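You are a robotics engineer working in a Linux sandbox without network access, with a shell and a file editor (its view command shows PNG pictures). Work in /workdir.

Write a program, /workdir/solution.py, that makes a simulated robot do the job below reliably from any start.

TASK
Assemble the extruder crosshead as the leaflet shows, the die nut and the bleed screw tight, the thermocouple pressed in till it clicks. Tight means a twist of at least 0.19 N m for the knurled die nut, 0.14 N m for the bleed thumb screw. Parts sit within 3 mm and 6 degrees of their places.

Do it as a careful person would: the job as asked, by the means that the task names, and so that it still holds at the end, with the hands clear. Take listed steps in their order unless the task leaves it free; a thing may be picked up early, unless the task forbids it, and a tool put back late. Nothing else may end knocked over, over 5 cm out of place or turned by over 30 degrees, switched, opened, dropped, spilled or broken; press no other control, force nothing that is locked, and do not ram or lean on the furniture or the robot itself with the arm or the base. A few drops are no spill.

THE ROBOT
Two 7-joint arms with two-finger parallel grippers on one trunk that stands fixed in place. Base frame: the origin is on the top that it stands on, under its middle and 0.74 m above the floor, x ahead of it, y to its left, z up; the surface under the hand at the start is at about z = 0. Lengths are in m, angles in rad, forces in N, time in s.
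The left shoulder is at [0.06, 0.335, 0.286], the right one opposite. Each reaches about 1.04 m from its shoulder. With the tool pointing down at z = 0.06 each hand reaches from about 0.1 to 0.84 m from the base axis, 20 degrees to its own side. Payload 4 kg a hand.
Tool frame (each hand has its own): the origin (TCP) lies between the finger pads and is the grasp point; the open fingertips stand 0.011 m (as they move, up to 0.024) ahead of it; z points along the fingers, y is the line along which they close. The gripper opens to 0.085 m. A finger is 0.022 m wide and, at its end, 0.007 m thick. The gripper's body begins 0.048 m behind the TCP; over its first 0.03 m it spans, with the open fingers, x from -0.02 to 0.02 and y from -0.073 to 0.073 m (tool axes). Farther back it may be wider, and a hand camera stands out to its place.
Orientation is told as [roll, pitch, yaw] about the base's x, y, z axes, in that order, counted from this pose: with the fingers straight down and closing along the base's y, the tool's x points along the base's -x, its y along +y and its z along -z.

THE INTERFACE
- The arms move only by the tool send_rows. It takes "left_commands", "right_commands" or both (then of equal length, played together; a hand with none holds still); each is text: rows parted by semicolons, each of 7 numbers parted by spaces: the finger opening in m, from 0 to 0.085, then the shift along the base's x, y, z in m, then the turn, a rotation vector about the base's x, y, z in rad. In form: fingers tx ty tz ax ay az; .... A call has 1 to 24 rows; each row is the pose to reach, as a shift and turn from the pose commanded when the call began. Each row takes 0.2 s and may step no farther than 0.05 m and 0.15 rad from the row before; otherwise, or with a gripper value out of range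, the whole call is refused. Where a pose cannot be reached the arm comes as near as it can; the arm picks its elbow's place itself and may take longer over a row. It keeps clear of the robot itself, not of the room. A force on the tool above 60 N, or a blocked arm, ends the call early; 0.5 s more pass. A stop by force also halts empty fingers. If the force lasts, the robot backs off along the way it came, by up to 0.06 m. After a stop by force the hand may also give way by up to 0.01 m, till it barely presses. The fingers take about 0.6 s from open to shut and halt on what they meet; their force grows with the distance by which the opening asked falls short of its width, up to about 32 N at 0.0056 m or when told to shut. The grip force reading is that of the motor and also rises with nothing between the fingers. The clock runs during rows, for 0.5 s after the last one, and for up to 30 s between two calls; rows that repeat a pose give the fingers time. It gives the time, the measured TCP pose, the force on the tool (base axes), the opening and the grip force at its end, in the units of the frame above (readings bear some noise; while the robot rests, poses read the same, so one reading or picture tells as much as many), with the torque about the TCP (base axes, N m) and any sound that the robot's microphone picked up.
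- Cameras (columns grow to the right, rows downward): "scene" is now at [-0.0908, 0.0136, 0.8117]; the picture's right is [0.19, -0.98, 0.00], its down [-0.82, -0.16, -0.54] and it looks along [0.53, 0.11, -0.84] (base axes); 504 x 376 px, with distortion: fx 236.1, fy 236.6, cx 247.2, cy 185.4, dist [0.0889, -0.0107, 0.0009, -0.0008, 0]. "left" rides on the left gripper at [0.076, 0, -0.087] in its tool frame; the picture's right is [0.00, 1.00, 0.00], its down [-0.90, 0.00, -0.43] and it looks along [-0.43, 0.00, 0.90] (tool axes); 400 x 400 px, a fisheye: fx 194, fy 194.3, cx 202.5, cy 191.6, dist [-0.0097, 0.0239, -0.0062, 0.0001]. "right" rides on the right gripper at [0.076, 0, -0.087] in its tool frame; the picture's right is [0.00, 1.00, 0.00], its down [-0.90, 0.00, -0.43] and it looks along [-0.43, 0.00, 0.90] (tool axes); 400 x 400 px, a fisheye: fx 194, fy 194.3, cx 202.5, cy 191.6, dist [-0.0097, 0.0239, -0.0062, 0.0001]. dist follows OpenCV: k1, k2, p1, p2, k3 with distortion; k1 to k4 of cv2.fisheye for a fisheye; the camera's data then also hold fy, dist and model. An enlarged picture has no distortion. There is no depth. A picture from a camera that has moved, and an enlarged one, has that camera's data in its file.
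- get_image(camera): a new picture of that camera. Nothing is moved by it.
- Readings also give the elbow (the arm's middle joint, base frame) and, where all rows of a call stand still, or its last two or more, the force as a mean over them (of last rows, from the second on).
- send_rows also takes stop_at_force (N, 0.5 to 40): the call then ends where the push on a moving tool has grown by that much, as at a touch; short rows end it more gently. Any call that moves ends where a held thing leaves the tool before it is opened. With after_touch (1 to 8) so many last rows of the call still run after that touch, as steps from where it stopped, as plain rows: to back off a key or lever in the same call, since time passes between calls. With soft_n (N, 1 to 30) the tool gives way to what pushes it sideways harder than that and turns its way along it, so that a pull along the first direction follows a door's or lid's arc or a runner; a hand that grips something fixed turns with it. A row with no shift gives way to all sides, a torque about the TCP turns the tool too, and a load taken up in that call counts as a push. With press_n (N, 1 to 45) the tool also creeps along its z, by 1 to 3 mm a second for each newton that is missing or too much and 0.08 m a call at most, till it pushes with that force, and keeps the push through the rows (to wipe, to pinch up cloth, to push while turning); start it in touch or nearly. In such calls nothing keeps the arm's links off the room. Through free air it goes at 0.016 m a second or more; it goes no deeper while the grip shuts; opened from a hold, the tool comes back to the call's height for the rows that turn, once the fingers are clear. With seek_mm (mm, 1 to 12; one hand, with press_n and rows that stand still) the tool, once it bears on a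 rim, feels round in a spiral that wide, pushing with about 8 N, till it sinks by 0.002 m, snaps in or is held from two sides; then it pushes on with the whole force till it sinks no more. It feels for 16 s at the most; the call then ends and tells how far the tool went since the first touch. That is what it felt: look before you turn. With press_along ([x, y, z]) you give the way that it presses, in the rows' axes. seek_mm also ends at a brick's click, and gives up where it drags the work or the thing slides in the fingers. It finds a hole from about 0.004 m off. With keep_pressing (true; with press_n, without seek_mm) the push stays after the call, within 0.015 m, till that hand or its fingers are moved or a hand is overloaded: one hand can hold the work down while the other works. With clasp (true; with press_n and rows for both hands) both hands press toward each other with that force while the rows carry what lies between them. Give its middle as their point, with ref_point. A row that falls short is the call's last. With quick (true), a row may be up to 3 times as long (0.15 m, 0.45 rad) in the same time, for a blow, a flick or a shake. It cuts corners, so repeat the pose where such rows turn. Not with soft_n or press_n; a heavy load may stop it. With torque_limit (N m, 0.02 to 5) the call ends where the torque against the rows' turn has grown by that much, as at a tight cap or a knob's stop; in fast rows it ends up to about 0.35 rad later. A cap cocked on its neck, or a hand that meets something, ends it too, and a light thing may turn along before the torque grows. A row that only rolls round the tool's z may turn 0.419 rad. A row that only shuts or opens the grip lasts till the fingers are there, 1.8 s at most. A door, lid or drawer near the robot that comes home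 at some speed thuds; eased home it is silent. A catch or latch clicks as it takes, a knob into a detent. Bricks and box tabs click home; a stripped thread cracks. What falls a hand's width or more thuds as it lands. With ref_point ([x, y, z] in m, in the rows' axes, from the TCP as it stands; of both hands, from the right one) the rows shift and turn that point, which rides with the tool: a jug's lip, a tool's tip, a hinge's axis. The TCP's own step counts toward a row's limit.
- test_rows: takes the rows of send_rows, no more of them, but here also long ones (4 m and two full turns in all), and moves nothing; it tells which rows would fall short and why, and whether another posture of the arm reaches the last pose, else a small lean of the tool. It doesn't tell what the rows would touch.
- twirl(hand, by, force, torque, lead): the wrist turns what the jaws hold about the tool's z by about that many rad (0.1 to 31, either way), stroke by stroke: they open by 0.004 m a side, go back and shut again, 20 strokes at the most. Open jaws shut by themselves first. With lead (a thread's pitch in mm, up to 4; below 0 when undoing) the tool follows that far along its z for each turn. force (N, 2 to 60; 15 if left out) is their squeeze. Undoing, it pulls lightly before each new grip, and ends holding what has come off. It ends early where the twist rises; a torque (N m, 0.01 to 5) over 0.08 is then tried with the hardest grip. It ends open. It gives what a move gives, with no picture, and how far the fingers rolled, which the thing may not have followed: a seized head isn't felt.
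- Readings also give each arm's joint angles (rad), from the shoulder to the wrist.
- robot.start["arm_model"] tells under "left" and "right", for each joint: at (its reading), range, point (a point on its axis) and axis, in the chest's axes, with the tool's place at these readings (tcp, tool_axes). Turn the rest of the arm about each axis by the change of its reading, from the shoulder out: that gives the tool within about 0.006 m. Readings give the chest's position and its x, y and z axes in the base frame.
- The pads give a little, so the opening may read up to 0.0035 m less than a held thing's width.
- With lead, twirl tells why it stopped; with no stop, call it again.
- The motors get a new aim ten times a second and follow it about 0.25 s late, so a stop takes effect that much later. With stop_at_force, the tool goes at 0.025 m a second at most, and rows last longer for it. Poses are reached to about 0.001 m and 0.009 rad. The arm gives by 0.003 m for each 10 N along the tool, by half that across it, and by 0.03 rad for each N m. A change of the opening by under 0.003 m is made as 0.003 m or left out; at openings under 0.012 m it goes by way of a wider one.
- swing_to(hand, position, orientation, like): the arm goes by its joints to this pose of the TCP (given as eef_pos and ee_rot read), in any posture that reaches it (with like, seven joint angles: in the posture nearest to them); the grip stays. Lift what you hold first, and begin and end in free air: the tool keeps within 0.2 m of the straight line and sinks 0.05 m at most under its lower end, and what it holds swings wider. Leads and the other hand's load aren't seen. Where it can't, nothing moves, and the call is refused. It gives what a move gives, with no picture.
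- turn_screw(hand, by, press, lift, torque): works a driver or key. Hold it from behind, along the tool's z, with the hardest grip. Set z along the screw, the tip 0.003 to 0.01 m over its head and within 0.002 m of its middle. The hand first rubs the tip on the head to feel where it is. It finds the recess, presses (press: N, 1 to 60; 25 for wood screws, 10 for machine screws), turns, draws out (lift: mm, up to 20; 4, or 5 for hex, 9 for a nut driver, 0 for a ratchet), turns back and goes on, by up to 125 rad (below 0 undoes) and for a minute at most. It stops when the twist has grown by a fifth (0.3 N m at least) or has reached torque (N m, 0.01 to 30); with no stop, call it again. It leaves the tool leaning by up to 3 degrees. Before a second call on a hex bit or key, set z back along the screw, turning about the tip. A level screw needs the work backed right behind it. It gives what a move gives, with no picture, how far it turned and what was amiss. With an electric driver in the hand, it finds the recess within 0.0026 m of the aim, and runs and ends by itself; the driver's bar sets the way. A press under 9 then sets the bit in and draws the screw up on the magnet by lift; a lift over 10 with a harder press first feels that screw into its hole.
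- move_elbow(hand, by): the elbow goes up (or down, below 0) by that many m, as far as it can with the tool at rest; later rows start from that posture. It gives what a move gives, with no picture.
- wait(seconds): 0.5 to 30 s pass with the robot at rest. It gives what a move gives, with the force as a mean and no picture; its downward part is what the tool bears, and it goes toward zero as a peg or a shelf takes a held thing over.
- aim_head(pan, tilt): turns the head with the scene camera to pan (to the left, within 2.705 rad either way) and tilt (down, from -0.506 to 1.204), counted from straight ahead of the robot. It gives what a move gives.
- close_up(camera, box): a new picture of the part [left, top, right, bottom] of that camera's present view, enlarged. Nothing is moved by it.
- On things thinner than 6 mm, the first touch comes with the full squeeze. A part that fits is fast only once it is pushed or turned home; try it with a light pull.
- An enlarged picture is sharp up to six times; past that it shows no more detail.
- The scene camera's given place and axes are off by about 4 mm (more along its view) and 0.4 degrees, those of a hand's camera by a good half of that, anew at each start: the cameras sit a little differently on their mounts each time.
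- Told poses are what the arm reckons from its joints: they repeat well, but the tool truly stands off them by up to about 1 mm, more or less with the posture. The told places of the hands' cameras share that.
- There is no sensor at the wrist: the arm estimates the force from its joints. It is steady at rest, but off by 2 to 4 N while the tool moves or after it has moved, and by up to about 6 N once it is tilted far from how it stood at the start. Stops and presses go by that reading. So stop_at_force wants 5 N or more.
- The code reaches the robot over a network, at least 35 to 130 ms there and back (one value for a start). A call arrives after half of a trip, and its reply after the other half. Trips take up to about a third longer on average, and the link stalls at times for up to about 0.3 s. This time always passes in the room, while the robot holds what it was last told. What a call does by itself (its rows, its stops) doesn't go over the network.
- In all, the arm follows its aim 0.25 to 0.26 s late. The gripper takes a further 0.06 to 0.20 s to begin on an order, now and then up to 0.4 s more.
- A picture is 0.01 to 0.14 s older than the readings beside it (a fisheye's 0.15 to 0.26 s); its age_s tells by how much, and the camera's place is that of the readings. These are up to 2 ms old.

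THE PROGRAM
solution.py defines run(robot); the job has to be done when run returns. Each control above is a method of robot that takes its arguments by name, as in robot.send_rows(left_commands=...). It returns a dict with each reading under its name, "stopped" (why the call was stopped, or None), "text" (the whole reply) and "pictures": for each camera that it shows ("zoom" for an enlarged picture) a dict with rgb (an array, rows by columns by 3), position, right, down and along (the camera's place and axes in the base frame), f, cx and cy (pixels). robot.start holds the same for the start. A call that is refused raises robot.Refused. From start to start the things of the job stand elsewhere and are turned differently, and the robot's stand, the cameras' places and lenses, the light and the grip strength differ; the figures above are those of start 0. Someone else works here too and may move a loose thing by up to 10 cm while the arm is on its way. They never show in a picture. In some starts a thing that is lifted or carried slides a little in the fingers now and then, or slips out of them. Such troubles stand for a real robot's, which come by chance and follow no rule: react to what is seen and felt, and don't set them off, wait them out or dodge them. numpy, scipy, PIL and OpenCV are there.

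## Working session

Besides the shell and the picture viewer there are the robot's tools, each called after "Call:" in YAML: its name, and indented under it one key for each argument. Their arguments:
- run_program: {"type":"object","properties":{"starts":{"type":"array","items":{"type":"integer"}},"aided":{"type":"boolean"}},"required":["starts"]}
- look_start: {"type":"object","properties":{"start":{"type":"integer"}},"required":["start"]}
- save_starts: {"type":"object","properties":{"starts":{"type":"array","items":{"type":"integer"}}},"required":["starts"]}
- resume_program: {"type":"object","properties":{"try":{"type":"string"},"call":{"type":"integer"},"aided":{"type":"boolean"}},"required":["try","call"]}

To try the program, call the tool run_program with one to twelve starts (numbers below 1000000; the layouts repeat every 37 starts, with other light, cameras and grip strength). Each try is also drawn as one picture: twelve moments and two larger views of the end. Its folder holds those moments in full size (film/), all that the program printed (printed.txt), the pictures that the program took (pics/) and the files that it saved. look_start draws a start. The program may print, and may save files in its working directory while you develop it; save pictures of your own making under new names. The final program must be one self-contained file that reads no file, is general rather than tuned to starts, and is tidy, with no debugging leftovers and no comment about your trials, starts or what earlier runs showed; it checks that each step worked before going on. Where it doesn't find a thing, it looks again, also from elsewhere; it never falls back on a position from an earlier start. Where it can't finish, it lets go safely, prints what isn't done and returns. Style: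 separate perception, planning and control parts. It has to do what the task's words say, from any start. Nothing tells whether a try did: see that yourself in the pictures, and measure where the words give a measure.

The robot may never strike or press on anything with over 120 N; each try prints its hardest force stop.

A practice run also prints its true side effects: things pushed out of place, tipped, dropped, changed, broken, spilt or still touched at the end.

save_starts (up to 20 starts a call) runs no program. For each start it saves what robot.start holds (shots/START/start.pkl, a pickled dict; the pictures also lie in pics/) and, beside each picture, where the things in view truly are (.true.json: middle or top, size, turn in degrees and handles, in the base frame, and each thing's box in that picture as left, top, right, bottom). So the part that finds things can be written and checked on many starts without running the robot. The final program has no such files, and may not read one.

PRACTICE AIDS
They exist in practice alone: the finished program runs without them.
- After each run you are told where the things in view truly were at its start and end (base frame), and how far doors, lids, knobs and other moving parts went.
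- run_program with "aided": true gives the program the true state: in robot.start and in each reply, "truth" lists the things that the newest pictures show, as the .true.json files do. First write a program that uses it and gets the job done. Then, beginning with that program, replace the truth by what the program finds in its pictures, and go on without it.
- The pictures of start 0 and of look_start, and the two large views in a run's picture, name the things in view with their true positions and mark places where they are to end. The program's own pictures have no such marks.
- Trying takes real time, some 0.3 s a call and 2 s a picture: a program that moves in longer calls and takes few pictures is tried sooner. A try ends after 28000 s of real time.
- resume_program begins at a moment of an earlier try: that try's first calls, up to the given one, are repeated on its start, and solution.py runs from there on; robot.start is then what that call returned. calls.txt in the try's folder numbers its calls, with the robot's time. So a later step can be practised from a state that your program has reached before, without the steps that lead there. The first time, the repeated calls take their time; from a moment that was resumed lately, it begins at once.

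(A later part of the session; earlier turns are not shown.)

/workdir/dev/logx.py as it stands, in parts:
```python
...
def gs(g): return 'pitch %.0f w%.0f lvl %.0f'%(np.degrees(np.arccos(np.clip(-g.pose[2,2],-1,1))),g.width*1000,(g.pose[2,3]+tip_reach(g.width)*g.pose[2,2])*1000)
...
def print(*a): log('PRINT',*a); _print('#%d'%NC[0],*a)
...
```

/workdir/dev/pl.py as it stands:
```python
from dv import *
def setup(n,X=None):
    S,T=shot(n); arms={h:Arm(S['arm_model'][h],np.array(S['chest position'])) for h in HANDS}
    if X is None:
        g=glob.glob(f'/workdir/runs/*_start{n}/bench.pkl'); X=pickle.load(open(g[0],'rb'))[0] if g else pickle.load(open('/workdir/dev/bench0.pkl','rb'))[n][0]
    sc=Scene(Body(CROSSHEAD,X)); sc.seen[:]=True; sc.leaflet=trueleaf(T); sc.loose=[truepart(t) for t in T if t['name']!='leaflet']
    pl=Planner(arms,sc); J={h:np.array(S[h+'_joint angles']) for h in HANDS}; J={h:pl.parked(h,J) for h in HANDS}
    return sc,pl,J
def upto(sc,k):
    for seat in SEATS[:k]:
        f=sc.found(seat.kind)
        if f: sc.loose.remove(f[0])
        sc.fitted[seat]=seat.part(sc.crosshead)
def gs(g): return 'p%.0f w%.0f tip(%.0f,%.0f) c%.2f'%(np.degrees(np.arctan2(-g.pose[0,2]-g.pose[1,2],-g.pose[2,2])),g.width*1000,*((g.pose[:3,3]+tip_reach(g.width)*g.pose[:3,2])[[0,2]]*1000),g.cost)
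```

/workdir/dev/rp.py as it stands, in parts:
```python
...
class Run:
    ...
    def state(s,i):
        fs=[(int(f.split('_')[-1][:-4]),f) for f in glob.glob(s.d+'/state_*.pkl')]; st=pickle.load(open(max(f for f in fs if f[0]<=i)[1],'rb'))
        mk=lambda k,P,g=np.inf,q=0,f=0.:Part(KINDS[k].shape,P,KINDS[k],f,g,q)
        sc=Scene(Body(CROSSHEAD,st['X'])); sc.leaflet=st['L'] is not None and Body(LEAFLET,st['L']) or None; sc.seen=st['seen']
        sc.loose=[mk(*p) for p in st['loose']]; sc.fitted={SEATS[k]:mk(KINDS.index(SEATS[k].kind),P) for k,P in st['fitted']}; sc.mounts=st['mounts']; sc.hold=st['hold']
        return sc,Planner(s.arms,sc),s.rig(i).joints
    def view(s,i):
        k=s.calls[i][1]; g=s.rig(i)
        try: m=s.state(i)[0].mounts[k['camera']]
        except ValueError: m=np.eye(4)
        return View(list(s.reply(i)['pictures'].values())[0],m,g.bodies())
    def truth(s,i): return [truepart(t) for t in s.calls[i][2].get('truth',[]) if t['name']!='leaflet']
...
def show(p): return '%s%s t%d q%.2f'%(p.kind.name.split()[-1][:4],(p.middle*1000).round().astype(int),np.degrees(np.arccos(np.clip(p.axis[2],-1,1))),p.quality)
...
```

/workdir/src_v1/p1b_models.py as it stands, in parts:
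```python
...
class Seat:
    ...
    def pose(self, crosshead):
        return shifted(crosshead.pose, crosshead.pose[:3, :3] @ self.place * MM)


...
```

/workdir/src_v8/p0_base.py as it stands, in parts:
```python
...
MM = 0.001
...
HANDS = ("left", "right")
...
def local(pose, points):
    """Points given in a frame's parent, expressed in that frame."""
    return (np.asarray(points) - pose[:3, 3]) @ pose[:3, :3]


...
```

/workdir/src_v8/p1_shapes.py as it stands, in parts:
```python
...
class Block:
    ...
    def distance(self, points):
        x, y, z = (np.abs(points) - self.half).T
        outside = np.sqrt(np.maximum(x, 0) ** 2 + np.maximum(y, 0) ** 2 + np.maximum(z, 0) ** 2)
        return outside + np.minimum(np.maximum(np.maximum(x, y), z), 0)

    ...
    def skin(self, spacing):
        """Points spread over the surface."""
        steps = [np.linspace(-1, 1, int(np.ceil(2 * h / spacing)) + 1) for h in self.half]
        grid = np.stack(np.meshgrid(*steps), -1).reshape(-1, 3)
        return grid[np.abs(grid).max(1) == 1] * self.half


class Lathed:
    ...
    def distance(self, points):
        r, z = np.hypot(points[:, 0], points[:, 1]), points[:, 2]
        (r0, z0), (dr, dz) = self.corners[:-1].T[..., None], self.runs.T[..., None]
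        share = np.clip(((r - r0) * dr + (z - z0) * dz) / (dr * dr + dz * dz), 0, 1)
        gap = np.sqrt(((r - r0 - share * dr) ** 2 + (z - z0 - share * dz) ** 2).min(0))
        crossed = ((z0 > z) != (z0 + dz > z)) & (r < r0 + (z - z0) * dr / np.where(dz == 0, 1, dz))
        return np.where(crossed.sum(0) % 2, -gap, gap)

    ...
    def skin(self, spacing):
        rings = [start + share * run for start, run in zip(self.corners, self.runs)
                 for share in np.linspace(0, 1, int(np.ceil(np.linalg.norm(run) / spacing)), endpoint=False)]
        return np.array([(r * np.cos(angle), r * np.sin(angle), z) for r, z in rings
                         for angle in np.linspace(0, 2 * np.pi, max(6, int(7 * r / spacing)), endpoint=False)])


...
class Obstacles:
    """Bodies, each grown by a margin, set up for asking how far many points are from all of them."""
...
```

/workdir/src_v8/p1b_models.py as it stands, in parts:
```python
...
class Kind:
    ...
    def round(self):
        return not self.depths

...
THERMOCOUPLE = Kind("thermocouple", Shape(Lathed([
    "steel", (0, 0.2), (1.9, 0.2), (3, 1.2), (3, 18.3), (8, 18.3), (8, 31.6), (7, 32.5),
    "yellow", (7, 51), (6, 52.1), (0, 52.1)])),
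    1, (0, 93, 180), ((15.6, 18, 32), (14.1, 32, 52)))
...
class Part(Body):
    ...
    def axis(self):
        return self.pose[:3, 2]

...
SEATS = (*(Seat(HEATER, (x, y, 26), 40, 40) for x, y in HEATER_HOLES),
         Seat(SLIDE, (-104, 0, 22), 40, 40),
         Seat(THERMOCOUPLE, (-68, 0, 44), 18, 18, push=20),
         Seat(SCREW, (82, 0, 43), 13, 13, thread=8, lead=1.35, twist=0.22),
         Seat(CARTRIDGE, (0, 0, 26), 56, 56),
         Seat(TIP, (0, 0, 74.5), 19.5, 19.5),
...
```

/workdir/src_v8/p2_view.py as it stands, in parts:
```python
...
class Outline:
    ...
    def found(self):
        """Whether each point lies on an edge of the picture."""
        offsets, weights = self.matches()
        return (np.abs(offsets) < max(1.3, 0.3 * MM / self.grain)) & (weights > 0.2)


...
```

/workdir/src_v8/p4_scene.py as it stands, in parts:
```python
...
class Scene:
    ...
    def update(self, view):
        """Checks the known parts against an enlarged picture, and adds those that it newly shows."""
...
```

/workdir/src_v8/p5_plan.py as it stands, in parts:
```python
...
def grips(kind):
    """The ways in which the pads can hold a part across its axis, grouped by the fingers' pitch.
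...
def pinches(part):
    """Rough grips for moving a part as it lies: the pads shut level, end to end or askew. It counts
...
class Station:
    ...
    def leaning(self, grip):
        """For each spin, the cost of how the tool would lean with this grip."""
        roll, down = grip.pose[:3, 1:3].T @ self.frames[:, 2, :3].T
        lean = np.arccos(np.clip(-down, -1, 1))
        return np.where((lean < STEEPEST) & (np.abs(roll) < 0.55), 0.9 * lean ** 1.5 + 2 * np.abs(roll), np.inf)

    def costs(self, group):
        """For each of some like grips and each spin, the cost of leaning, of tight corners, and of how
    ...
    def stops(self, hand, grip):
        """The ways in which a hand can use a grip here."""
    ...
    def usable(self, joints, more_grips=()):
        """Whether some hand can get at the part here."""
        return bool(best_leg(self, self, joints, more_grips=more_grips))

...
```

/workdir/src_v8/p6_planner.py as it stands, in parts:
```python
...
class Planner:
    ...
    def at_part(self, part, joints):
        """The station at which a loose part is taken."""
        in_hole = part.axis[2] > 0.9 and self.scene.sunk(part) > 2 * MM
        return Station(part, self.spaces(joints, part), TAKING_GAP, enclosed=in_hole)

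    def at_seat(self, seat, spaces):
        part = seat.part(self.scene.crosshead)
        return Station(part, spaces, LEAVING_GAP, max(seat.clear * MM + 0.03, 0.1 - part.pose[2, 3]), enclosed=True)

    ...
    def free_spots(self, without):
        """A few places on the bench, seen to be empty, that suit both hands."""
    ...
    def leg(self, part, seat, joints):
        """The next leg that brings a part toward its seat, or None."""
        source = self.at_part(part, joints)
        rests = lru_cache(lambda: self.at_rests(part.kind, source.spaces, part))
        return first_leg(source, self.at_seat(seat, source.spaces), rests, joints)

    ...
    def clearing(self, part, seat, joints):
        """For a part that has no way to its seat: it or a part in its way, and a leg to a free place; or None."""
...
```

```bash
cd /workdir/dev; export OMP_NUM_THREADS=1 OPENBLAS_NUM_THREADS=1; python3 rp.py 018_start43 249 286; cat > t103.py <<'E'
from rp import *
r=Run('018_start43'); sc,pl,J=r.state(290)
p=[t for t in r.truth(249) if t.kind is THERMOCOUPLE][0]
print(show(p),p.axis.round(2)); L=sc.leaflet
print('leaflet',L.pose.round(3)); print('in leaflet frame',(local(L.pose,p.middle)*1000).round(1),(L.pose[:3,:3].T@p.axis).round(2))
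print('dist',Obstacles([L]).distance(p.skin(2*MM),.1).min())
print([t for t in r.calls[249][2]['truth'] if t['name']=='leaflet'])
E
python3 t103.py
```

```text
ther[387  96   8] t92 q0.00 [-0.97 -0.24 -0.05]
leaflet [[-0.109  0.994  0.     0.486]
 [-0.994 -0.109  0.     0.034]
 [ 0.     0.     1.     0.   ]
 [ 0.     0.     0.     1.   ]]
in leaflet frame [ -50.8 -104.9    8.3] [ 0.35 -0.94 -0.05]
dist -0.0006976222037149041
[{'name': 'leaflet', 'centre': [0.485, 0.032, 0.133], 'size': [0.42, 0.193, 0.265], 'yaw': -97.0, 'tilt': 0, 'foot_top_z': [0.0, 0.265]}]
```

View /workdir/pics/m.png

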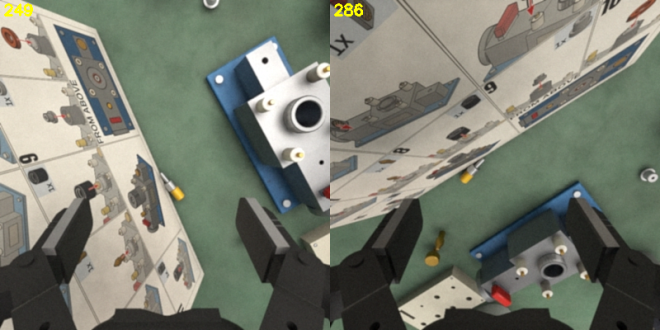

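```bash
cd /workdir/dev; export OMP_NUM_THREADS=1 OPENBLAS_NUM_THREADS=1; grep -n "def bulky" -A14 ../src/p4_scene.py; cat > t103.py <<'E'
from rp import *
r=Run('018_start43'); sc,pl,J=r.state(290)
p=[t for t in r.truth(249) if t.kind is THERMOCOUPLE][0]
sc.loose=[q for q in sc.loose if q.kind is not THERMOCOUPLE]+[p]
st=pl.at_part(p,J)
print('usable',st.usable(J), st.usable(J,pinches(p)))
for g in grips(p.kind)+pinches(p):
    c=st.costs(g)
    if np.isfinite(st.leaning(g[0])).any():
        ok=[(gs(x),round(float(c[i].min()),1),[len(st.stops(h,x)) for h in HANDS]) for i,x in enumerate(g) if np.isfinite(c[i].min())]
        print(gs(g[0]),g[0].rough,len(g),len(ok),ok[:3], sum(any(o[2]) for o in ok))
E
python3 t103.py
```

```text
73:    def bulky(self):
74-        pose = self.crosshead.pose
75-        return [self.wall, Body(NEXT_BENCHES, pose), self.leaflet or Body(LEAFLET_ZONE, pose)]
76-
77-    def screens(self, without=None):
78-        return [*self.things(without), *self.bulky()]
79-
80-    def places(self):
81-        return placed(self.crosshead.pose, self.cells)
82-
83-    def remoteness(self):
84-        """How far each cell is from the crosshead, counted in half widths of the bench's working area."""
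85-        return np.hypot(self.cells[:, 0] / 0.5, self.cells[:, 1] / 0.28)
86-
87-    def inset(self, points):
usable True True
p-150 w16 tip(-3,25) c1.38 False 62 0 [] 0
p-135 w16 tip(-4,29) c1.23 False 66 0 [] 0
p-120 w16 tip(-2,26) c1.30 False 47 0 [] 0
p-105 w16 tip(1,21) c1.04 False 39 0 [] 0
p-90 w16 tip(1,12) c1.24 False 42 5 [('p-90 w14 tip(1,51) c0.54', 0.5, [21, 27]), ('p-90 w14 tip(1,54) c0.84', 0.2, [21, 27]), ('p-90 w14 tip(1,57) c1.14', 0.3, [21, 25])] 5
p-75 w16 tip(1,12) c1.19 False 39 4 [('p-75 w14 tip(1,42) c0.34', 0.4, [18, 23]), ('p-75 w14 tip(1,45) c0.64', 0.5, [18, 22]), ('p-75 w14 tip(1,48) c0.94', 0.5, [18, 22])] 4
p-60 w16 tip(-2,13) c1.16 False 44 3 [('p-60 w14 tip(-2,37) c0.95', 0.7, [16, 20]), ('p-60 w14 tip(-2,40) c0.95', 0.7, [16, 20]), ('p-60 w14 tip(-2,43) c1.20', 0.8, [18, 20])] 3
p-45 w16 tip(-4,13) c1.28 False 65 8 [('p-45 w14 tip(-4,31) c1.18', 1.0, [0, 0]), ('p-45 w14 tip(-4,34) c1.18', 0.9, [0, 0]), ('p-45 w14 tip(-4,37) c1.18', 0.9, [0, 0])] 0
p-30 w16 tip(-3,8) c1.32 False 80 0 [] 0
p30 w16 tip(3,8) c1.92 False 80 0 [] 0
p45 w16 tip(4,13) c1.88 False 65 0 [] 0
p60 w16 tip(2,13) c1.16 False 44 0 [] 0
p75 w16 tip(-1,12) c1.19 False 39 4 [('p75 w14 tip(-1,42) c0.34', 0.4, [18, 23]), ('p75 w14 tip(-1,45) c0.64', 0.5, [0, 0]), ('p75 w14 tip(-1,48) c0.94', 0.5, [0, 0])] 1
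p90 w16 tip(-1,12) c1.24 False 42 10 [('p90 w14 tip(-1,45) c0.14', 0.1, [21, 27]), ('p90 w14 tip(-1,48) c0.24', 0.1, [21, 27]), ('p90 w14 tip(-1,51) c0.54', 0.1, [21, 27])] 10
p105 w16 tip(-1,21) c1.04 False 39 3 [('p105 w14 tip(-1,51) c0.49', 0.5, [22, 27]), ('p105 w14 tip(-1,54) c0.79', 0.3, [22, 27]), ('p105 w14 tip(-1,57) c1.09', 0.4, [22, 27])] 3
p120 w16 tip(2,26) c1.30 False 47 0 [] 0
p135 w16 tip(4,29) c1.23 False 66 0 [] 0
p150 w16 tip(3,25) c1.38 False 62 0 [] 0
p-93 w52 tip(6,27) c1.00 True 7 0 [] 0
p-95 w52 tip(3,26) c1.00 True 7 0 [] 0
p-92 w52 tip(3,26) c1.00 True 7 0 [] 0
p-100 w52 tip(0,26) c1.62 True 5 0 [] 0
p-92 w52 tip(0,26) c1.62 True 5 0 [] 0
p105 w52 tip(-2,26) c1.12 True 4 0 [] 0
p-91 w52 tip(-2,26) c1.12 True 4 0 [] 0
p-93 w52 tip(6,27) c1.00 True 7 0 [] 0
p-92 w52 tip(3,26) c1.00 True 7 0 [] 0
p-95 w52 tip(3,26) c1.00 True 7 0 [] 0
p-92 w52 tip(0,26) c1.62 True 5 0 [] 0
p-100 w52 tip(0,26) c1.62 True 5 0 [] 0
p-91 w52 tip(-2,26) c1.12 True 4 0 [] 0
p105 w52 tip(-2,26) c1.12 True 4 0 [] 0
p-93 w16 tip(7,26) c1.00 True 9 0 [] 0
p-73 w16 tip(3,26) c1.00 True 9 1 [('p-73 w16 tip(2,40) c1.56', 0.6, [15, 22])] 1
p-113 w16 tip(3,26) c1.00 True 9 0 [] 0
p-58 w16 tip(0,26) c1.00 True 9 1 [('p-58 w14 tip(-0,40) c1.56', 0.8, [13, 18])] 1
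p-128 w16 tip(0,26) c1.00 True 8 0 [] 0
p-43 w16 tip(-2,26) c1.00 True 9 3 [('p-43 w16 tip(-2,32) c1.24', 1.1, [0, 0]), ('p-43 w16 tip(-2,35) c1.36', 1.1, [0, 0]), ('p-43 w14 tip(-3,40) c1.56', 1.1, [0, 0])] 0
p-143 w16 tip(-2,26) c1.00 True 7 0 [] 0
p-93 w16 tip(7,26) c1.00 True 9 0 [] 0
p-113 w16 tip(3,26) c1.00 True 9 0 [] 0
p-73 w16 tip(3,26) c1.00 True 9 1 [('p-73 w16 tip(2,40) c1.56', 0.6, [15, 22])] 1
p-128 w16 tip(0,26) c1.00 True 8 0 [] 0
p-58 w16 tip(0,26) c1.00 True 9 0 [] 0
p-143 w16 tip(-2,26) c1.00 True 7 0 [] 0
p-43 w16 tip(-2,26) c1.00 True 9 0 [] 0
p-93 w24 tip(6,27) c1.25 True 9 0 [] 0
p-72 w25 tip(2,27) c1.25 True 9 0 [] 0
p-109 w24 tip(3,27) c1.25 True 9 0 [] 0
p-52 w26 tip(-0,27) c1.25 True 9 0 [] 0
p-119 w22 tip(0,26) c1.25 True 9 0 [] 0
p-28 w27 tip(-2,28) c1.25 True 9 1 [('p-28 w20 tip(-3,42) c1.81', 1.1, [10, 16])] 1
p-128 w23 tip(-2,25) c1.25 True 8 0 [] 0
p-93 w24 tip(6,27) c1.25 True 9 0 [] 0
p-109 w24 tip(3,27) c1.25 True 9 0 [] 0
p-72 w25 tip(2,27) c1.25 True 9 0 [] 0
p-119 w22 tip(0,26) c1.25 True 9 0 [] 0
p-52 w26 tip(-0,27) c1.25 True 9 0 [] 0
p-128 w23 tip(-2,25) c1.25 True 8 0 [] 0
p-28 w27 tip(-2,28) c1.25 True 9 0 [] 0
p-93 w24 tip(6,27) c1.25 True 9 0 [] 0
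p-77 w25 tip(2,27) c1.25 True 9 2 [('p-77 w27 tip(2,36) c1.61', 0.5, [12, 22]), ('p-77 w25 tip(2,41) c1.81', 0.5, [12, 22])] 2
p-115 w24 tip(3,27) c1.25 True 9 0 [] 0
p-66 w26 tip(-0,27) c1.25 True 9 3 [('p-66 w27 tip(-0,33) c1.49', 0.7, [0, 18]), ('p-66 w25 tip(-1,36) c1.61', 0.7, [0, 18]), ('p-66 w23 tip(-1,41) c1.81', 0.7, [0, 18])] 3
p-136 w22 tip(0,26) c1.25 True 9 0 [] 0
p-57 w27 tip(-2,28) c1.25 True 9 5 [('p-57 w27 tip(-2,28) c1.25', 1.0, [0, 0]), ('p-57 w26 tip(-2,31) c1.37', 1.0, [0, 0]), ('p-57 w24 tip(-2,34) c1.49', 1.0, [0, 0])] 0
p-159 w23 tip(-2,25) c1.25 True 8 0 [] 0
p-93 w24 tip(6,27) c1.25 True 9 1 [('p-93 w25 tip(5,41) c1.81', 0.3, [23, 33])] 1
p-115 w24 tip(3,27) c1.25 True 9 0 [] 0
p-77 w25 tip(2,27) c1.25 True 9 2 [('p-77 w27 tip(2,36) c1.61', 0.5, [12, 22]), ('p-77 w25 tip(2,41) c1.81', 0.5, [0, 0])] 1
p-136 w22 tip(0,26) c1.25 True 9 0 [] 0
p-66 w26 tip(-0,27) c1.25 True 9 0 [] 0
p-159 w23 tip(-2,25) c1.25 True 8 0 [] 0
p-57 w27 tip(-2,28) c1.25 True 9 0 [] 0
p-93 w39 tip(5,28) c1.45 True 9 0 [] 0
p-75 w40 tip(1,29) c1.45 True 9 0 [] 0
p-104 w42 tip(1,27) c1.45 True 9 0 [] 0
p-50 w35 tip(-1,30) c1.45 True 9 0 [] 0
p-110 w37 tip(-1,25) c1.45 True 9 0 [] 0
p-14 w34 tip(-3,31) c1.45 True 9 0 [] 0
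p-116 w32 tip(-2,23) c1.45 True 8 0 [] 0
p-93 w39 tip(5,28) c1.45 True 9 0 [] 0
p-104 w42 tip(1,27) c1.45 True 9 0 [] 0
p-75 w40 tip(1,29) c1.45 True 9 0 [] 0
p-110 w37 tip(-1,25) c1.45 True 9 0 [] 0
p-50 w35 tip(-1,30) c1.45 True 9 0 [] 0
p-116 w32 tip(-2,23) c1.45 True 8 0 [] 0
p-14 w34 tip(-3,31) c1.45 True 9 0 [] 0
p-93 w39 tip(5,28) c1.45 True 9 0 [] 0
p-81 w40 tip(1,29) c1.45 True 9 1 [('p-81 w32 tip(1,41) c2.01', 0.8, [19, 26])] 1
p-113 w42 tip(1,27) c1.45 True 9 0 [] 0
p-74 w35 tip(-1,30) c1.45 True 9 1 [('p-74 w30 tip(-1,42) c2.01', 0.7, [0, 18])] 1
p-139 w37 tip(-1,25) c1.45 True 9 0 [] 0
p-67 w34 tip(-3,31) c1.45 True 9 3 [('p-67 w32 tip(-3,35) c1.69', 1.0, [0, 8]), ('p-67 w29 tip(-3,38) c1.81', 1.0, [0, 0]), ('p-67 w24 tip(-3,44) c2.01', 1.0, [0, 0])] 1
p-173 w32 tip(-2,23) c1.45 True 8 0 [] 0
p-93 w39 tip(5,28) c1.45 True 9 0 [] 0
p-113 w42 tip(1,27) c1.45 True 9 0 [] 0
p-81 w40 tip(1,29) c1.45 True 9 1 [('p-81 w32 tip(1,41) c2.01', 0.8, [19, 26])] 1
p-139 w37 tip(-1,25) c1.45 True 9 0 [] 0
p-74 w35 tip(-1,30) c1.45 True 9 1 [('p-74 w30 tip(-1,42) c2.01', 0.7, [0, 18])] 1
p-173 w32 tip(-2,23) c1.45 True 8 0 [] 0
p-67 w34 tip(-3,31) c1.45 True 9 0 [] 0
```

```bash
cd /workdir/dev; export OMP_NUM_THREADS=1 OPENBLAS_NUM_THREADS=1; ls ../runs/018_start43/state_* | tr '\n' ' ' | sed 's#../runs/018_start43/##g'; cat > t103.py <<'E'
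from rp import *
r=Run('018_start43'); sc,pl,J=r.state(249)
print([show(q) for q in sc.loose])
t=[t for t in r.truth(249) if t.kind is THERMOCOUPLE][0]
if not sc.found(THERMOCOUPLE): sc.update(r.view(249))
p=sc.found(THERMOCOUPLE)[0]
print(show(p),p.axis,t.axis,(p.middle-t.middle)*1000, p.lowest)
st=pl.at_part(p,J); se=pl.at_seat(SEATS[5],st.spaces)
print('usable',st.usable(J), st.usable(J,pinches(p)), se.usable(J))
print(pl.leg(p,SEATS[5],J))
print(pl.clearing(p,SEATS[5],J))
print(pl.free_spots(None), sc.seen.sum())
E
python3 t103.py
```

```text
state_102.pkl state_104.pkl state_108.pkl state_114.pkl state_115.pkl state_116.pkl state_117.pkl state_118.pkl state_119.pkl state_12.pkl state_120.pkl state_121.pkl state_122.pkl state_123.pkl state_124.pkl state_125.pkl state_126.pkl state_127.pkl state_128.pkl state_129.pkl state_132.pkl state_135.pkl state_138.pkl state_142.pkl state_146.pkl state_148.pkl state_15.pkl state_152.pkl state_155.pkl state_159.pkl state_163.pkl state_166.pkl state_168.pkl state_172.pkl state_177.pkl state_180.pkl state_184.pkl state_188.pkl state_198.pkl state_201.pkl state_205.pkl state_21.pkl state_211.pkl state_217.pkl state_218.pkl state_219.pkl state_220.pkl state_221.pkl state_222.pkl state_223.pkl state_224.pkl state_225.pkl state_226.pkl state_227.pkl state_228.pkl state_229.pkl state_230.pkl state_231.pkl state_232.pkl state_235.pkl state_239.pkl state_24.pkl state_244.pkl state_249.pkl state_254.pkl state_255.pkl state_256.pkl state_257.pkl state_258.pkl state_259.pkl state_260.pkl state_261.pkl state_262.pkl state_263.pkl state_264.pkl state_265.pkl state_266.pkl state_267.pkl state_268.pkl state_269.pkl state_27.pkl state_272.pkl state_276.pkl state_281.pkl state_286.pkl state_291.pkl state_292.pkl state_293.pkl state_294.pkl state_295.pkl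 state_296.pkl state_297.pkl state_298.pkl state_299.pkl state_30.pkl state_300.pkl state_301.pkl state_302.pkl state_303.pkl state_304.pkl state_305.pkl state_306.pkl state_309.pkl state_313.pkl state_318.pkl state_323.pkl state_328.pkl state_329.pkl state_330.pkl state_331.pkl state_332.pkl state_333.pkl state_334.pkl state_335.pkl state_336.pkl state_337.pkl state_338.pkl state_339.pkl state_34.pkl state_340.pkl state_341.pkl state_342.pkl state_343.pkl state_346.pkl state_35.pkl state_350.pkl state_355.pkl state_36.pkl state_360.pkl state_365.pkl state_366.pkl state_367.pkl state_368.pkl state_369.pkl state_37.pkl state_370.pkl state_371.pkl state_372.pkl state_373.pkl state_374.pkl state_375.pkl state_376.pkl state_377.pkl state_378.pkl state_379.pkl state_38.pkl state_380.pkl state_383.pkl state_387.pkl state_39.pkl state_392.pkl state_397.pkl state_40.pkl state_402.pkl state_403.pkl state_404.pkl state_405.pkl state_406.pkl state_407.pkl state_408.pkl state_409.pkl state_41.pkl state_410.pkl state_411.pkl state_412.pkl state_413.pkl state_414.pkl state_415.pkl state_416.pkl state_417.pkl state_42.pkl state_420.pkl state_424.pkl state_429.pkl state_43.pkl state_434.pkl state_439.pkl state_44.pkl state_440.pkl state_441.pkl state_442.pkl state_443.pkl state_444.pkl state_445.pkl state_446.pkl state_447.pkl state_448.pkl state_449.pkl state_45.pkl state_450.pkl state_451.pkl state_452.pkl state_453.pkl state_454.pkl state_457.pkl state_46.pkl state_461.pkl state_466.pkl state_47.pkl state_471.pkl state_476.pkl state_477.pkl state_478.pkl state_479.pkl state_48.pkl state_480.pkl state_481.pkl state_482.pkl state_483.pkl state_484.pkl state_485.pkl state_486.pkl state_487.pkl state_488.pkl state_489.pkl state_49.pkl state_490.pkl state_491.pkl state_494.pkl state_498.pkl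 state_50.pkl state_503.pkl state_508.pkl state_513.pkl state_514.pkl state_515.pkl state_516.pkl state_517.pkl state_518.pkl state_519.pkl state_520.pkl state_521.pkl state_522.pkl state_523.pkl state_524.pkl state_525.pkl state_526.pkl state_527.pkl state_528.pkl state_531.pkl state_535.pkl state_54.pkl state_540.pkl state_545.pkl state_550.pkl state_551.pkl state_552.pkl state_553.pkl state_554.pkl state_555.pkl state_556.pkl state_557.pkl state_558.pkl state_559.pkl state_560.pkl state_561.pkl state_562.pkl state_563.pkl state_564.pkl state_565.pkl state_568.pkl state_57.pkl state_572.pkl state_577.pkl state_583.pkl state_588.pkl state_589.pkl state_590.pkl state_591.pkl state_592.pkl state_593.pkl state_594.pkl state_595.pkl state_596.pkl state_597.pkl state_598.pkl state_599.pkl state_600.pkl state_601.pkl state_602.pkl state_603.pkl state_606.pkl state_61.pkl state_610.pkl state_615.pkl state_620.pkl state_625.pkl state_626.pkl state_627.pkl state_628.pkl state_629.pkl state_630.pkl state_631.pkl state_632.pkl state_633.pkl state_634.pkl state_635.pkl state_636.pkl state_637.pkl state_638.pkl state_639.pkl state_64.pkl state_640.pkl state_643.pkl state_647.pkl state_652.pkl state_657.pkl state_66.pkl state_662.pkl state_663.pkl state_664.pkl state_665.pkl state_666.pkl state_667.pkl state_668.pkl state_669.pkl state_670.pkl state_671.pkl state_672.pkl state_673.pkl state_674.pkl state_675.pkl state_676.pkl state_677.pkl state_680.pkl state_684.pkl state_689.pkl state_694.pkl state_699.pkl state_70.pkl state_700.pkl state_701.pkl state_702.pkl state_703.pkl state_704.pkl state_705.pkl state_706.pkl state_707.pkl state_708.pkl state_709.pkl state_710.pkl state_711.pkl state_712.pkl state_713.pkl state_714.pkl state_717.pkl state_721.pkl state_726.pkl state_73.pkl state_731.pkl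 state_76.pkl state_80.pkl state_83.pkl state_85.pkl state_89.pkl state_9.pkl state_92.pkl state_95.pkl state_99.pkl ['die[ 198 -114    9] t0 q1.89', 'scre[303 273  15] t0 q2.32', 'tip[323 233  20] t0 q2.41', 'nut[ 231 -190   31] t0 q2.37', 'cart[ 156 -265   34] t0 q1.94', 'ring[ 132 -150    4] t0 q2.39', 'cup[  -8 -219   17] t0 q2.15']
ther[387  96   8] t92 q2.06 [-0.139   0.9889 -0.0523] [-0.969  -0.2416 -0.0523] [ 0.164   0.1694 -0.    ] -6.938893903907228e-18
usable False False True
None
None
[array([ 0.3209,  0.0205, -0.    ]), array([ 0.3011, -0.0995, -0.    ]), array([ 0.3208,  0.1405, -0.    ])] 1915
```

```bash
cd /workdir; grep -v "so far" runs/018_start66/log.txt | awk '/#36[5-9] /,/#445 /' | grep -v "^      |" | cut -c1-150 | sed 's/ q \[.*//' | head -120
```

```text
  #365 797.6 send_rows r  [ 359.7 -426.9  133.3] w15.5 F [ 0.8 -0.4  0.3]
  #366 close_up {'camera': 'right', 'box': [117, 132, 285, 301]}
    measure_held 0.2s [-1.1 -0.5  1.3]/[-0.1 -0.   0. ] sup 0.99
  #367 801.7 swing_to r  [256.4 -60.3 180.3] w15.5 F [ 0.8 -0.9  0.3]
  #368 803.1 send_rows r  [256.3 -60.4 181.3] w15.5 F [-1.1 -0.7  0.4]
  #369 close_up {'camera': 'right', 'box': [117, 134, 284, 300]}
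    measure_held 0.2s [0.4 0.1 0.3]/[ 0.3 -0.  -0. ] sup 0.96
    measure_crosshead 0.1s [-0.6  0.8  0.2]/[0. 0. 0.]
  #370 805.5 send_rows r {'stop_at_force': 8} [256.5 -59.3 157.9] w15.5 F [-0.8 -1.1  0.9]
  #371 close_up {'camera': 'right', 'box': [117, 133, 284, 300]}
    measure_held 0.3s [-0.1  0.3 -0.1]/[-0. -0. -0.] sup 0.94
    measure_crosshead 0.1s [-0.5  0.7  0.3]/[0. 0. 0.]
  #372 807.5 send_rows r {'stop_at_force': 8} [256.4 -58.9 149.5] w15.5 F [-0.5 -1.4  2.7]
    lower 0.8s extrusion die aside 0.0,0.0 [-0.2  0.4  4.4]
  #373 808.8 send_rows r {'stop_at_force': 14} [255.8 -59.1 147.6] w15.5 F [-0.4 -1.4  2.6]
  #374 810.0 send_rows r  [256.6 -59.2 147.5] w23.5 F [-0.3 -1.6  0.3]
  #375 811.8 send_rows r  [256.4 -59.3 180.4] w23.5 F [-0.2 -0.4  2.2]
  #376 close_up {'camera': 'right', 'box': [108, 105, 294, 291]}
    measure_crosshead 0.2s [-0.4  0.7  0. ]/[-0.   0.   0.1]
    measure_seated 0.1s extrusion die [ 0.1 -0.   3. ]/[0.  0.1 0. ] sup 0.66
  #377 813.6 swing_to r  [259.3 -56.6 222.4] w23.5 F [-0.3 -1.8  2.5]
  #378 815.0 send_rows r  [259.3 -56.5 222.2] w85.3 F [-0.3 -1.8  2.4]
  #379 close_up {'camera': 'right', 'box': [129, 122, 274, 267]}
    measure_crosshead 0.1s [-0.8  0.5  0.1]/[0. 0. 0.]
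    measure_seated 0.1s extrusion die [-0.3 -0.1  7.8]/[ 0.2 -0.2 -0. ] sup 0.68
  #380 821.2 swing_to r  [245.5 -51.6 222. ] w85.3 F [ 0.6 -0.9  2.2]
  #381 822.6 send_rows r  [246.6 -51.8 223.2] w85.3 F [ 0.2 -1.3  2.2]
  #382 close_up {'camera': 'right', 'box': [129, 122, 272, 266]}
    measure_crosshead 0.1s [-1.   0.3  0.3]/[-0.   0.1 -0. ]
    measure_seated 0.1s extrusion die [-0.3  0.4  3.6]/[18.1 -0.   0.5] sup 0.95
  #383 827.6 swing_to r  [243.3 -66.  221.8] w85.3 F [1.  0.5 2.9]
  #384 829.0 send_rows r  [243.1 -65.9 222.6] w85.3 F [ 0.8 -0.2  2.2]
  #385 close_up {'camera': 'right', 'box': [130, 123, 273, 267]}
    measure_crosshead 0.2s [-1.1  0.1  0.2]/[ 0.  0. -0.]
    measure_seated 0.2s extrusion die [-0.3  0.9  2.6]/[18.7  4.5  0.2] sup 0.96
PRINT Fitting the extrusion die: it does not sit in its place.
    leg 0.2s die[251 -59 127] t0 q0.00 right pitch 0 w16 lvl 8 lean 0 cost 2.1 to seat
  #386 830.9 swing_to r  [250.8 -58.2 250.7] w85.3 F [-0.2 -1.2  1.9]
  #387 832.3 send_rows r  [251.5 -59.4 249.8] w27.9 F [-0.5 -1.2  1.2]
  #388 close_up {'camera': 'right', 'box': [73, 46, 332, 304]}
    update 1.3s - ['die[251 -59 127] t0 q0.00'] + []
PRINT Fitting the extrusion die: the extrusion die is no longer where it was.
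  #389 close_up {'camera': 'right', 'box': [137, 110, 267, 240]}
    measure_crosshead 0.1s [-0.7 -0.1  0.3]/[ 0.  0. -0.]
    measure_seated 0.1s extrusion die [-0.1  0.5  3.6]/[18.3  4.   0.1] sup 0.95
  #390 835.1 swing_to r  [243.7 -65.9 222.4] w27.9 F [ 0.3 -0.6  1.7]
  #391 836.5 send_rows r  [242.8 -65.4 222.1] w85.3 F [ 0.5 -0.3  3. ]
  #392 close_up {'camera': 'right', 'box': [129, 122, 273, 267]}
    measure_crosshead 0.1s [-0.9 -0.3  0.1]/[-0.  0. -0.]
    measure_seated 0.2s extrusion die [-0.2  0.7  3.3]/[18.8  4.6  0.2] sup 0.95
  #393 841.0 swing_to r  [261.5 -80.2 219.4] w85.3 F [-1.8 -0.3  2.5]
  #394 842.4 send_rows r  [262.8 -79.2 220.3] w85.3 F [ 0.4 -1.4  1.7]
  #395 close_up {'camera': 'right', 'box': [129, 123, 273, 267]}
    measure_crosshead 0.1s [-0.9  0.7  0.3]/[-0.   0.1 -0.1]
    measure_seated 0.2s extrusion die [0.1 0.5 1.5]/[16.3  2.4 -0. ] sup 0.91
  #396 849.4 swing_to r  [259.6 -56.1 222.2] w85.3 F [-1.3 -1.3  2.3]
  #397 850.8 send_rows r  [259.3 -56.9 222.5] w85.3 F [-0.4 -1.2  2.1]
  #398 close_up {'camera': 'right', 'box': [129, 122, 273, 266]}
    measure_crosshead 0.1s [-0.8  0.5  0.3]/[0. 0. 0.]
    measure_seated 0.1s extrusion die [-0.3 -0.   7.5]/[ 0.1 -0.2 -0. ] sup 0.66
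    leg 1.9s die[248 -59 122] t19 q0.00 right pitch 15 w16 lvl 10 lean 4 cost 2.7 to seat
  #399 854.4 swing_to r  [244.2 -60.3 246.8] w85.3 F [-0.3 -1.4  1.7]
  #400 855.8 send_rows r  [243.4 -60.4 246.8] w27.9 F [ 0.  -1.6  1.3]
  #401 close_up {'camera': 'right', 'box': [74, 51, 329, 305]}
    update 1.1s - ['die[248 -59 122] t19 q0.00'] + []
PRINT Fitting the extrusion die: the extrusion die is no longer where it was.
  #402 close_up {'camera': 'right', 'box': [136, 112, 268, 244]}
    measure_crosshead 0.1s [-1.   0.6  0.3]/[0. 0. 0.]
    measure_seated 0.1s extrusion die [-0.1 -0.2  9.1]/[ 0.2 -0.   0. ] sup 0.68
  #403 858.5 swing_to r  [260.1 -59.4 222.4] w27.9 F [ 0.7 -0.1  1.4]
  #404 859.9 send_rows r  [259.9 -60.3 222.4] w85.3 F [ 0.4 -0.8  2.5]
  #405 close_up {'camera': 'right', 'box': [129, 123, 273, 266]}
    measure_crosshead 0.1s [-1.   0.6  0.3]/[-0.  0.  0.]
    measure_seated 0.1s extrusion die [0.1 0.  7.7]/[ 0.1  0.1 -0. ] sup 0.65
  #406 865.9 swing_to r  [249.2 -50.8 222.4] w85.3 F [-0.1  0.1  0.3]
  #407 867.3 send_rows r  [248.6 -50.6 222.2] w85.3 F [0.  1.3 1.1]
  #408 close_up {'camera': 'right', 'box': [130, 122, 274, 266]}
    measure_crosshead 0.1s [-0.9  0.4  0.4]/[-0.   0.1 -0. ]
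    measure_seated 0.1s extrusion die [0.  0.6 1.4]/[17.1  2.  -0.1] sup 0.95
  #409 873.5 swing_to r  [241.8 -62.8 222.7] w85.3 F [ 1.7 -0.3  1.8]
  #410 874.9 send_rows r  [241.9 -62.9 222.8] w85.3 F [ 0.8 -1.6  1.3]
  #411 close_up {'camera': 'right', 'box': [129, 122, 273, 266]}
    measure_crosshead 0.1s [-1.   0.5  0.2]/[ 0.  0. -0.]
    measure_seated 0.1s extrusion die [-0.1  0.5  3.5]/[19.6  3.7  0. ] sup 0.98
    leg 0.1s die[251 -59 127] t0 q0.00 right pitch 0 w16 lvl 8 lean 0 cost 1.9 to seat
  #412 876.4 swing_to r  [251.4 -58.3 250.3] w85.3 F [-0.8 -0.5  1.8]
  #413 877.8 send_rows r  [250.7 -59.8 250.1] w27.9 F [-0.2 -0.5  2.1]
  #414 close_up {'camera': 'right', 'box': [73, 47, 331, 304]}
    update 1.0s - ['die[251 -59 127] t0 q0.00'] + []
PRINT Fitting the extrusion die: the extrusion die is no longer where it was.
  #415 close_up {'camera': 'right', 'box': [136, 110, 266, 241]}
    measure_crosshead 0.1s [-1.1  0.2  0.2]/[ 0.  0. -0.]
    measure_seated 0.1s extrusion die [-0.1  0.4  3.7]/[18.7  3.2 -0. ] sup 1.00
  #416 880.3 swing_to r  [241.3 -63.2 221.9] w27.9 F [ 0.7 -0.5  0.8]
  #417 881.6 send_rows r  [242.  -63.4 223.1] w84.8 F [ 0.2 -0.8  0.9]
  #418 close_up {'camera': 'right', 'box': [130, 122, 274, 266]}
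    measure_crosshead 0.1s [-1.   0.4  0.2]/[ 0.  0. -0.]
    measure_seated 0.2s extrusion die [-0.1  0.6  3.5]/[19.6  3.7  0. ] sup 0.98
  #419 888.0 swing_to r  [248.8 -50.2 222.3] w84.8 F [ 1.  -1.4  2.7]
  #420 889.4 send_rows r  [248.7 -50.3 222.2] w84.8 F [ 0.3 -2.1  2.1]
  #421 close_up {'camera': 'right', 'box': [130, 123, 274, 267]}
    measure_crosshead 0.1s [-1.1  0.6  0.1]/[0.  0.1 0. ]
    measure_seated 0.2s extrusion die [0.  0.6 1.4]/[17.   2.  -0.1] sup 0.94
  #422 895.7 swing_to r  [260.1 -59.7 222.4] w84.8 F [-0.1  0.1  2.3]
  #423 897.1 send_rows r  [260.1 -59.6 222.4] w84.8 F [0.3 0.  2.6]
  #424 close_up {'camera': 'right', 'box': [129, 122, 273, 266]}
    measure_crosshead 0.2s [-0.8  0.5  0.2]/[-0.   0.   0.1]
    measure_seated 0.1s extrusion die [0.1 0.  7.3]/[0.1 0.2 0. ] sup 0.65
    leg 3.6s die[249 -59 122] t20 q0.00 right pitch 15 w16 lvl 10 lean 5 cost 2.7 to seat
  #425 902.3 swing_to r  [243.4 -59.3 247.3] w84.8 F [-0.7 -0.2  2. ]
  #426 903.7 send_rows r  [244.5 -60.3 246.9] w27.9 F [ 0.3 -1.1  2.7]
  #427 close_up {'camera': 'right', 'box': [72, 53, 326, 307]}
    update 1.7s - ['die[249 -59 122] t20 q0.00'] + []
PRINT Fitting the extrusion die: the extrusion die is no longer where it was.
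  #428 close_up {'camera': 'right', 'box': [134, 114, 265, 245]}
    measure_crosshead 0.1s [-0.9  0.6  0.5]/[0.  0.1 0. ]
    measure_seated 0.1s extrusion die [-0.2 -0.2  9.1]/[ 0.3 -0.1  0. ] sup 0.69
  #429 907.0 swing_to r  [260.7 -60.2 222.5] w27.9 F [-0.8  0.   2.4]
  #430 908.4 send_rows r  [259.4 -59.  222.4] w85.3 F [ 0.7 -0.2  2.4]
  #431 close_up {'camera': 'right', 'box': [131, 122, 275, 266]}
```

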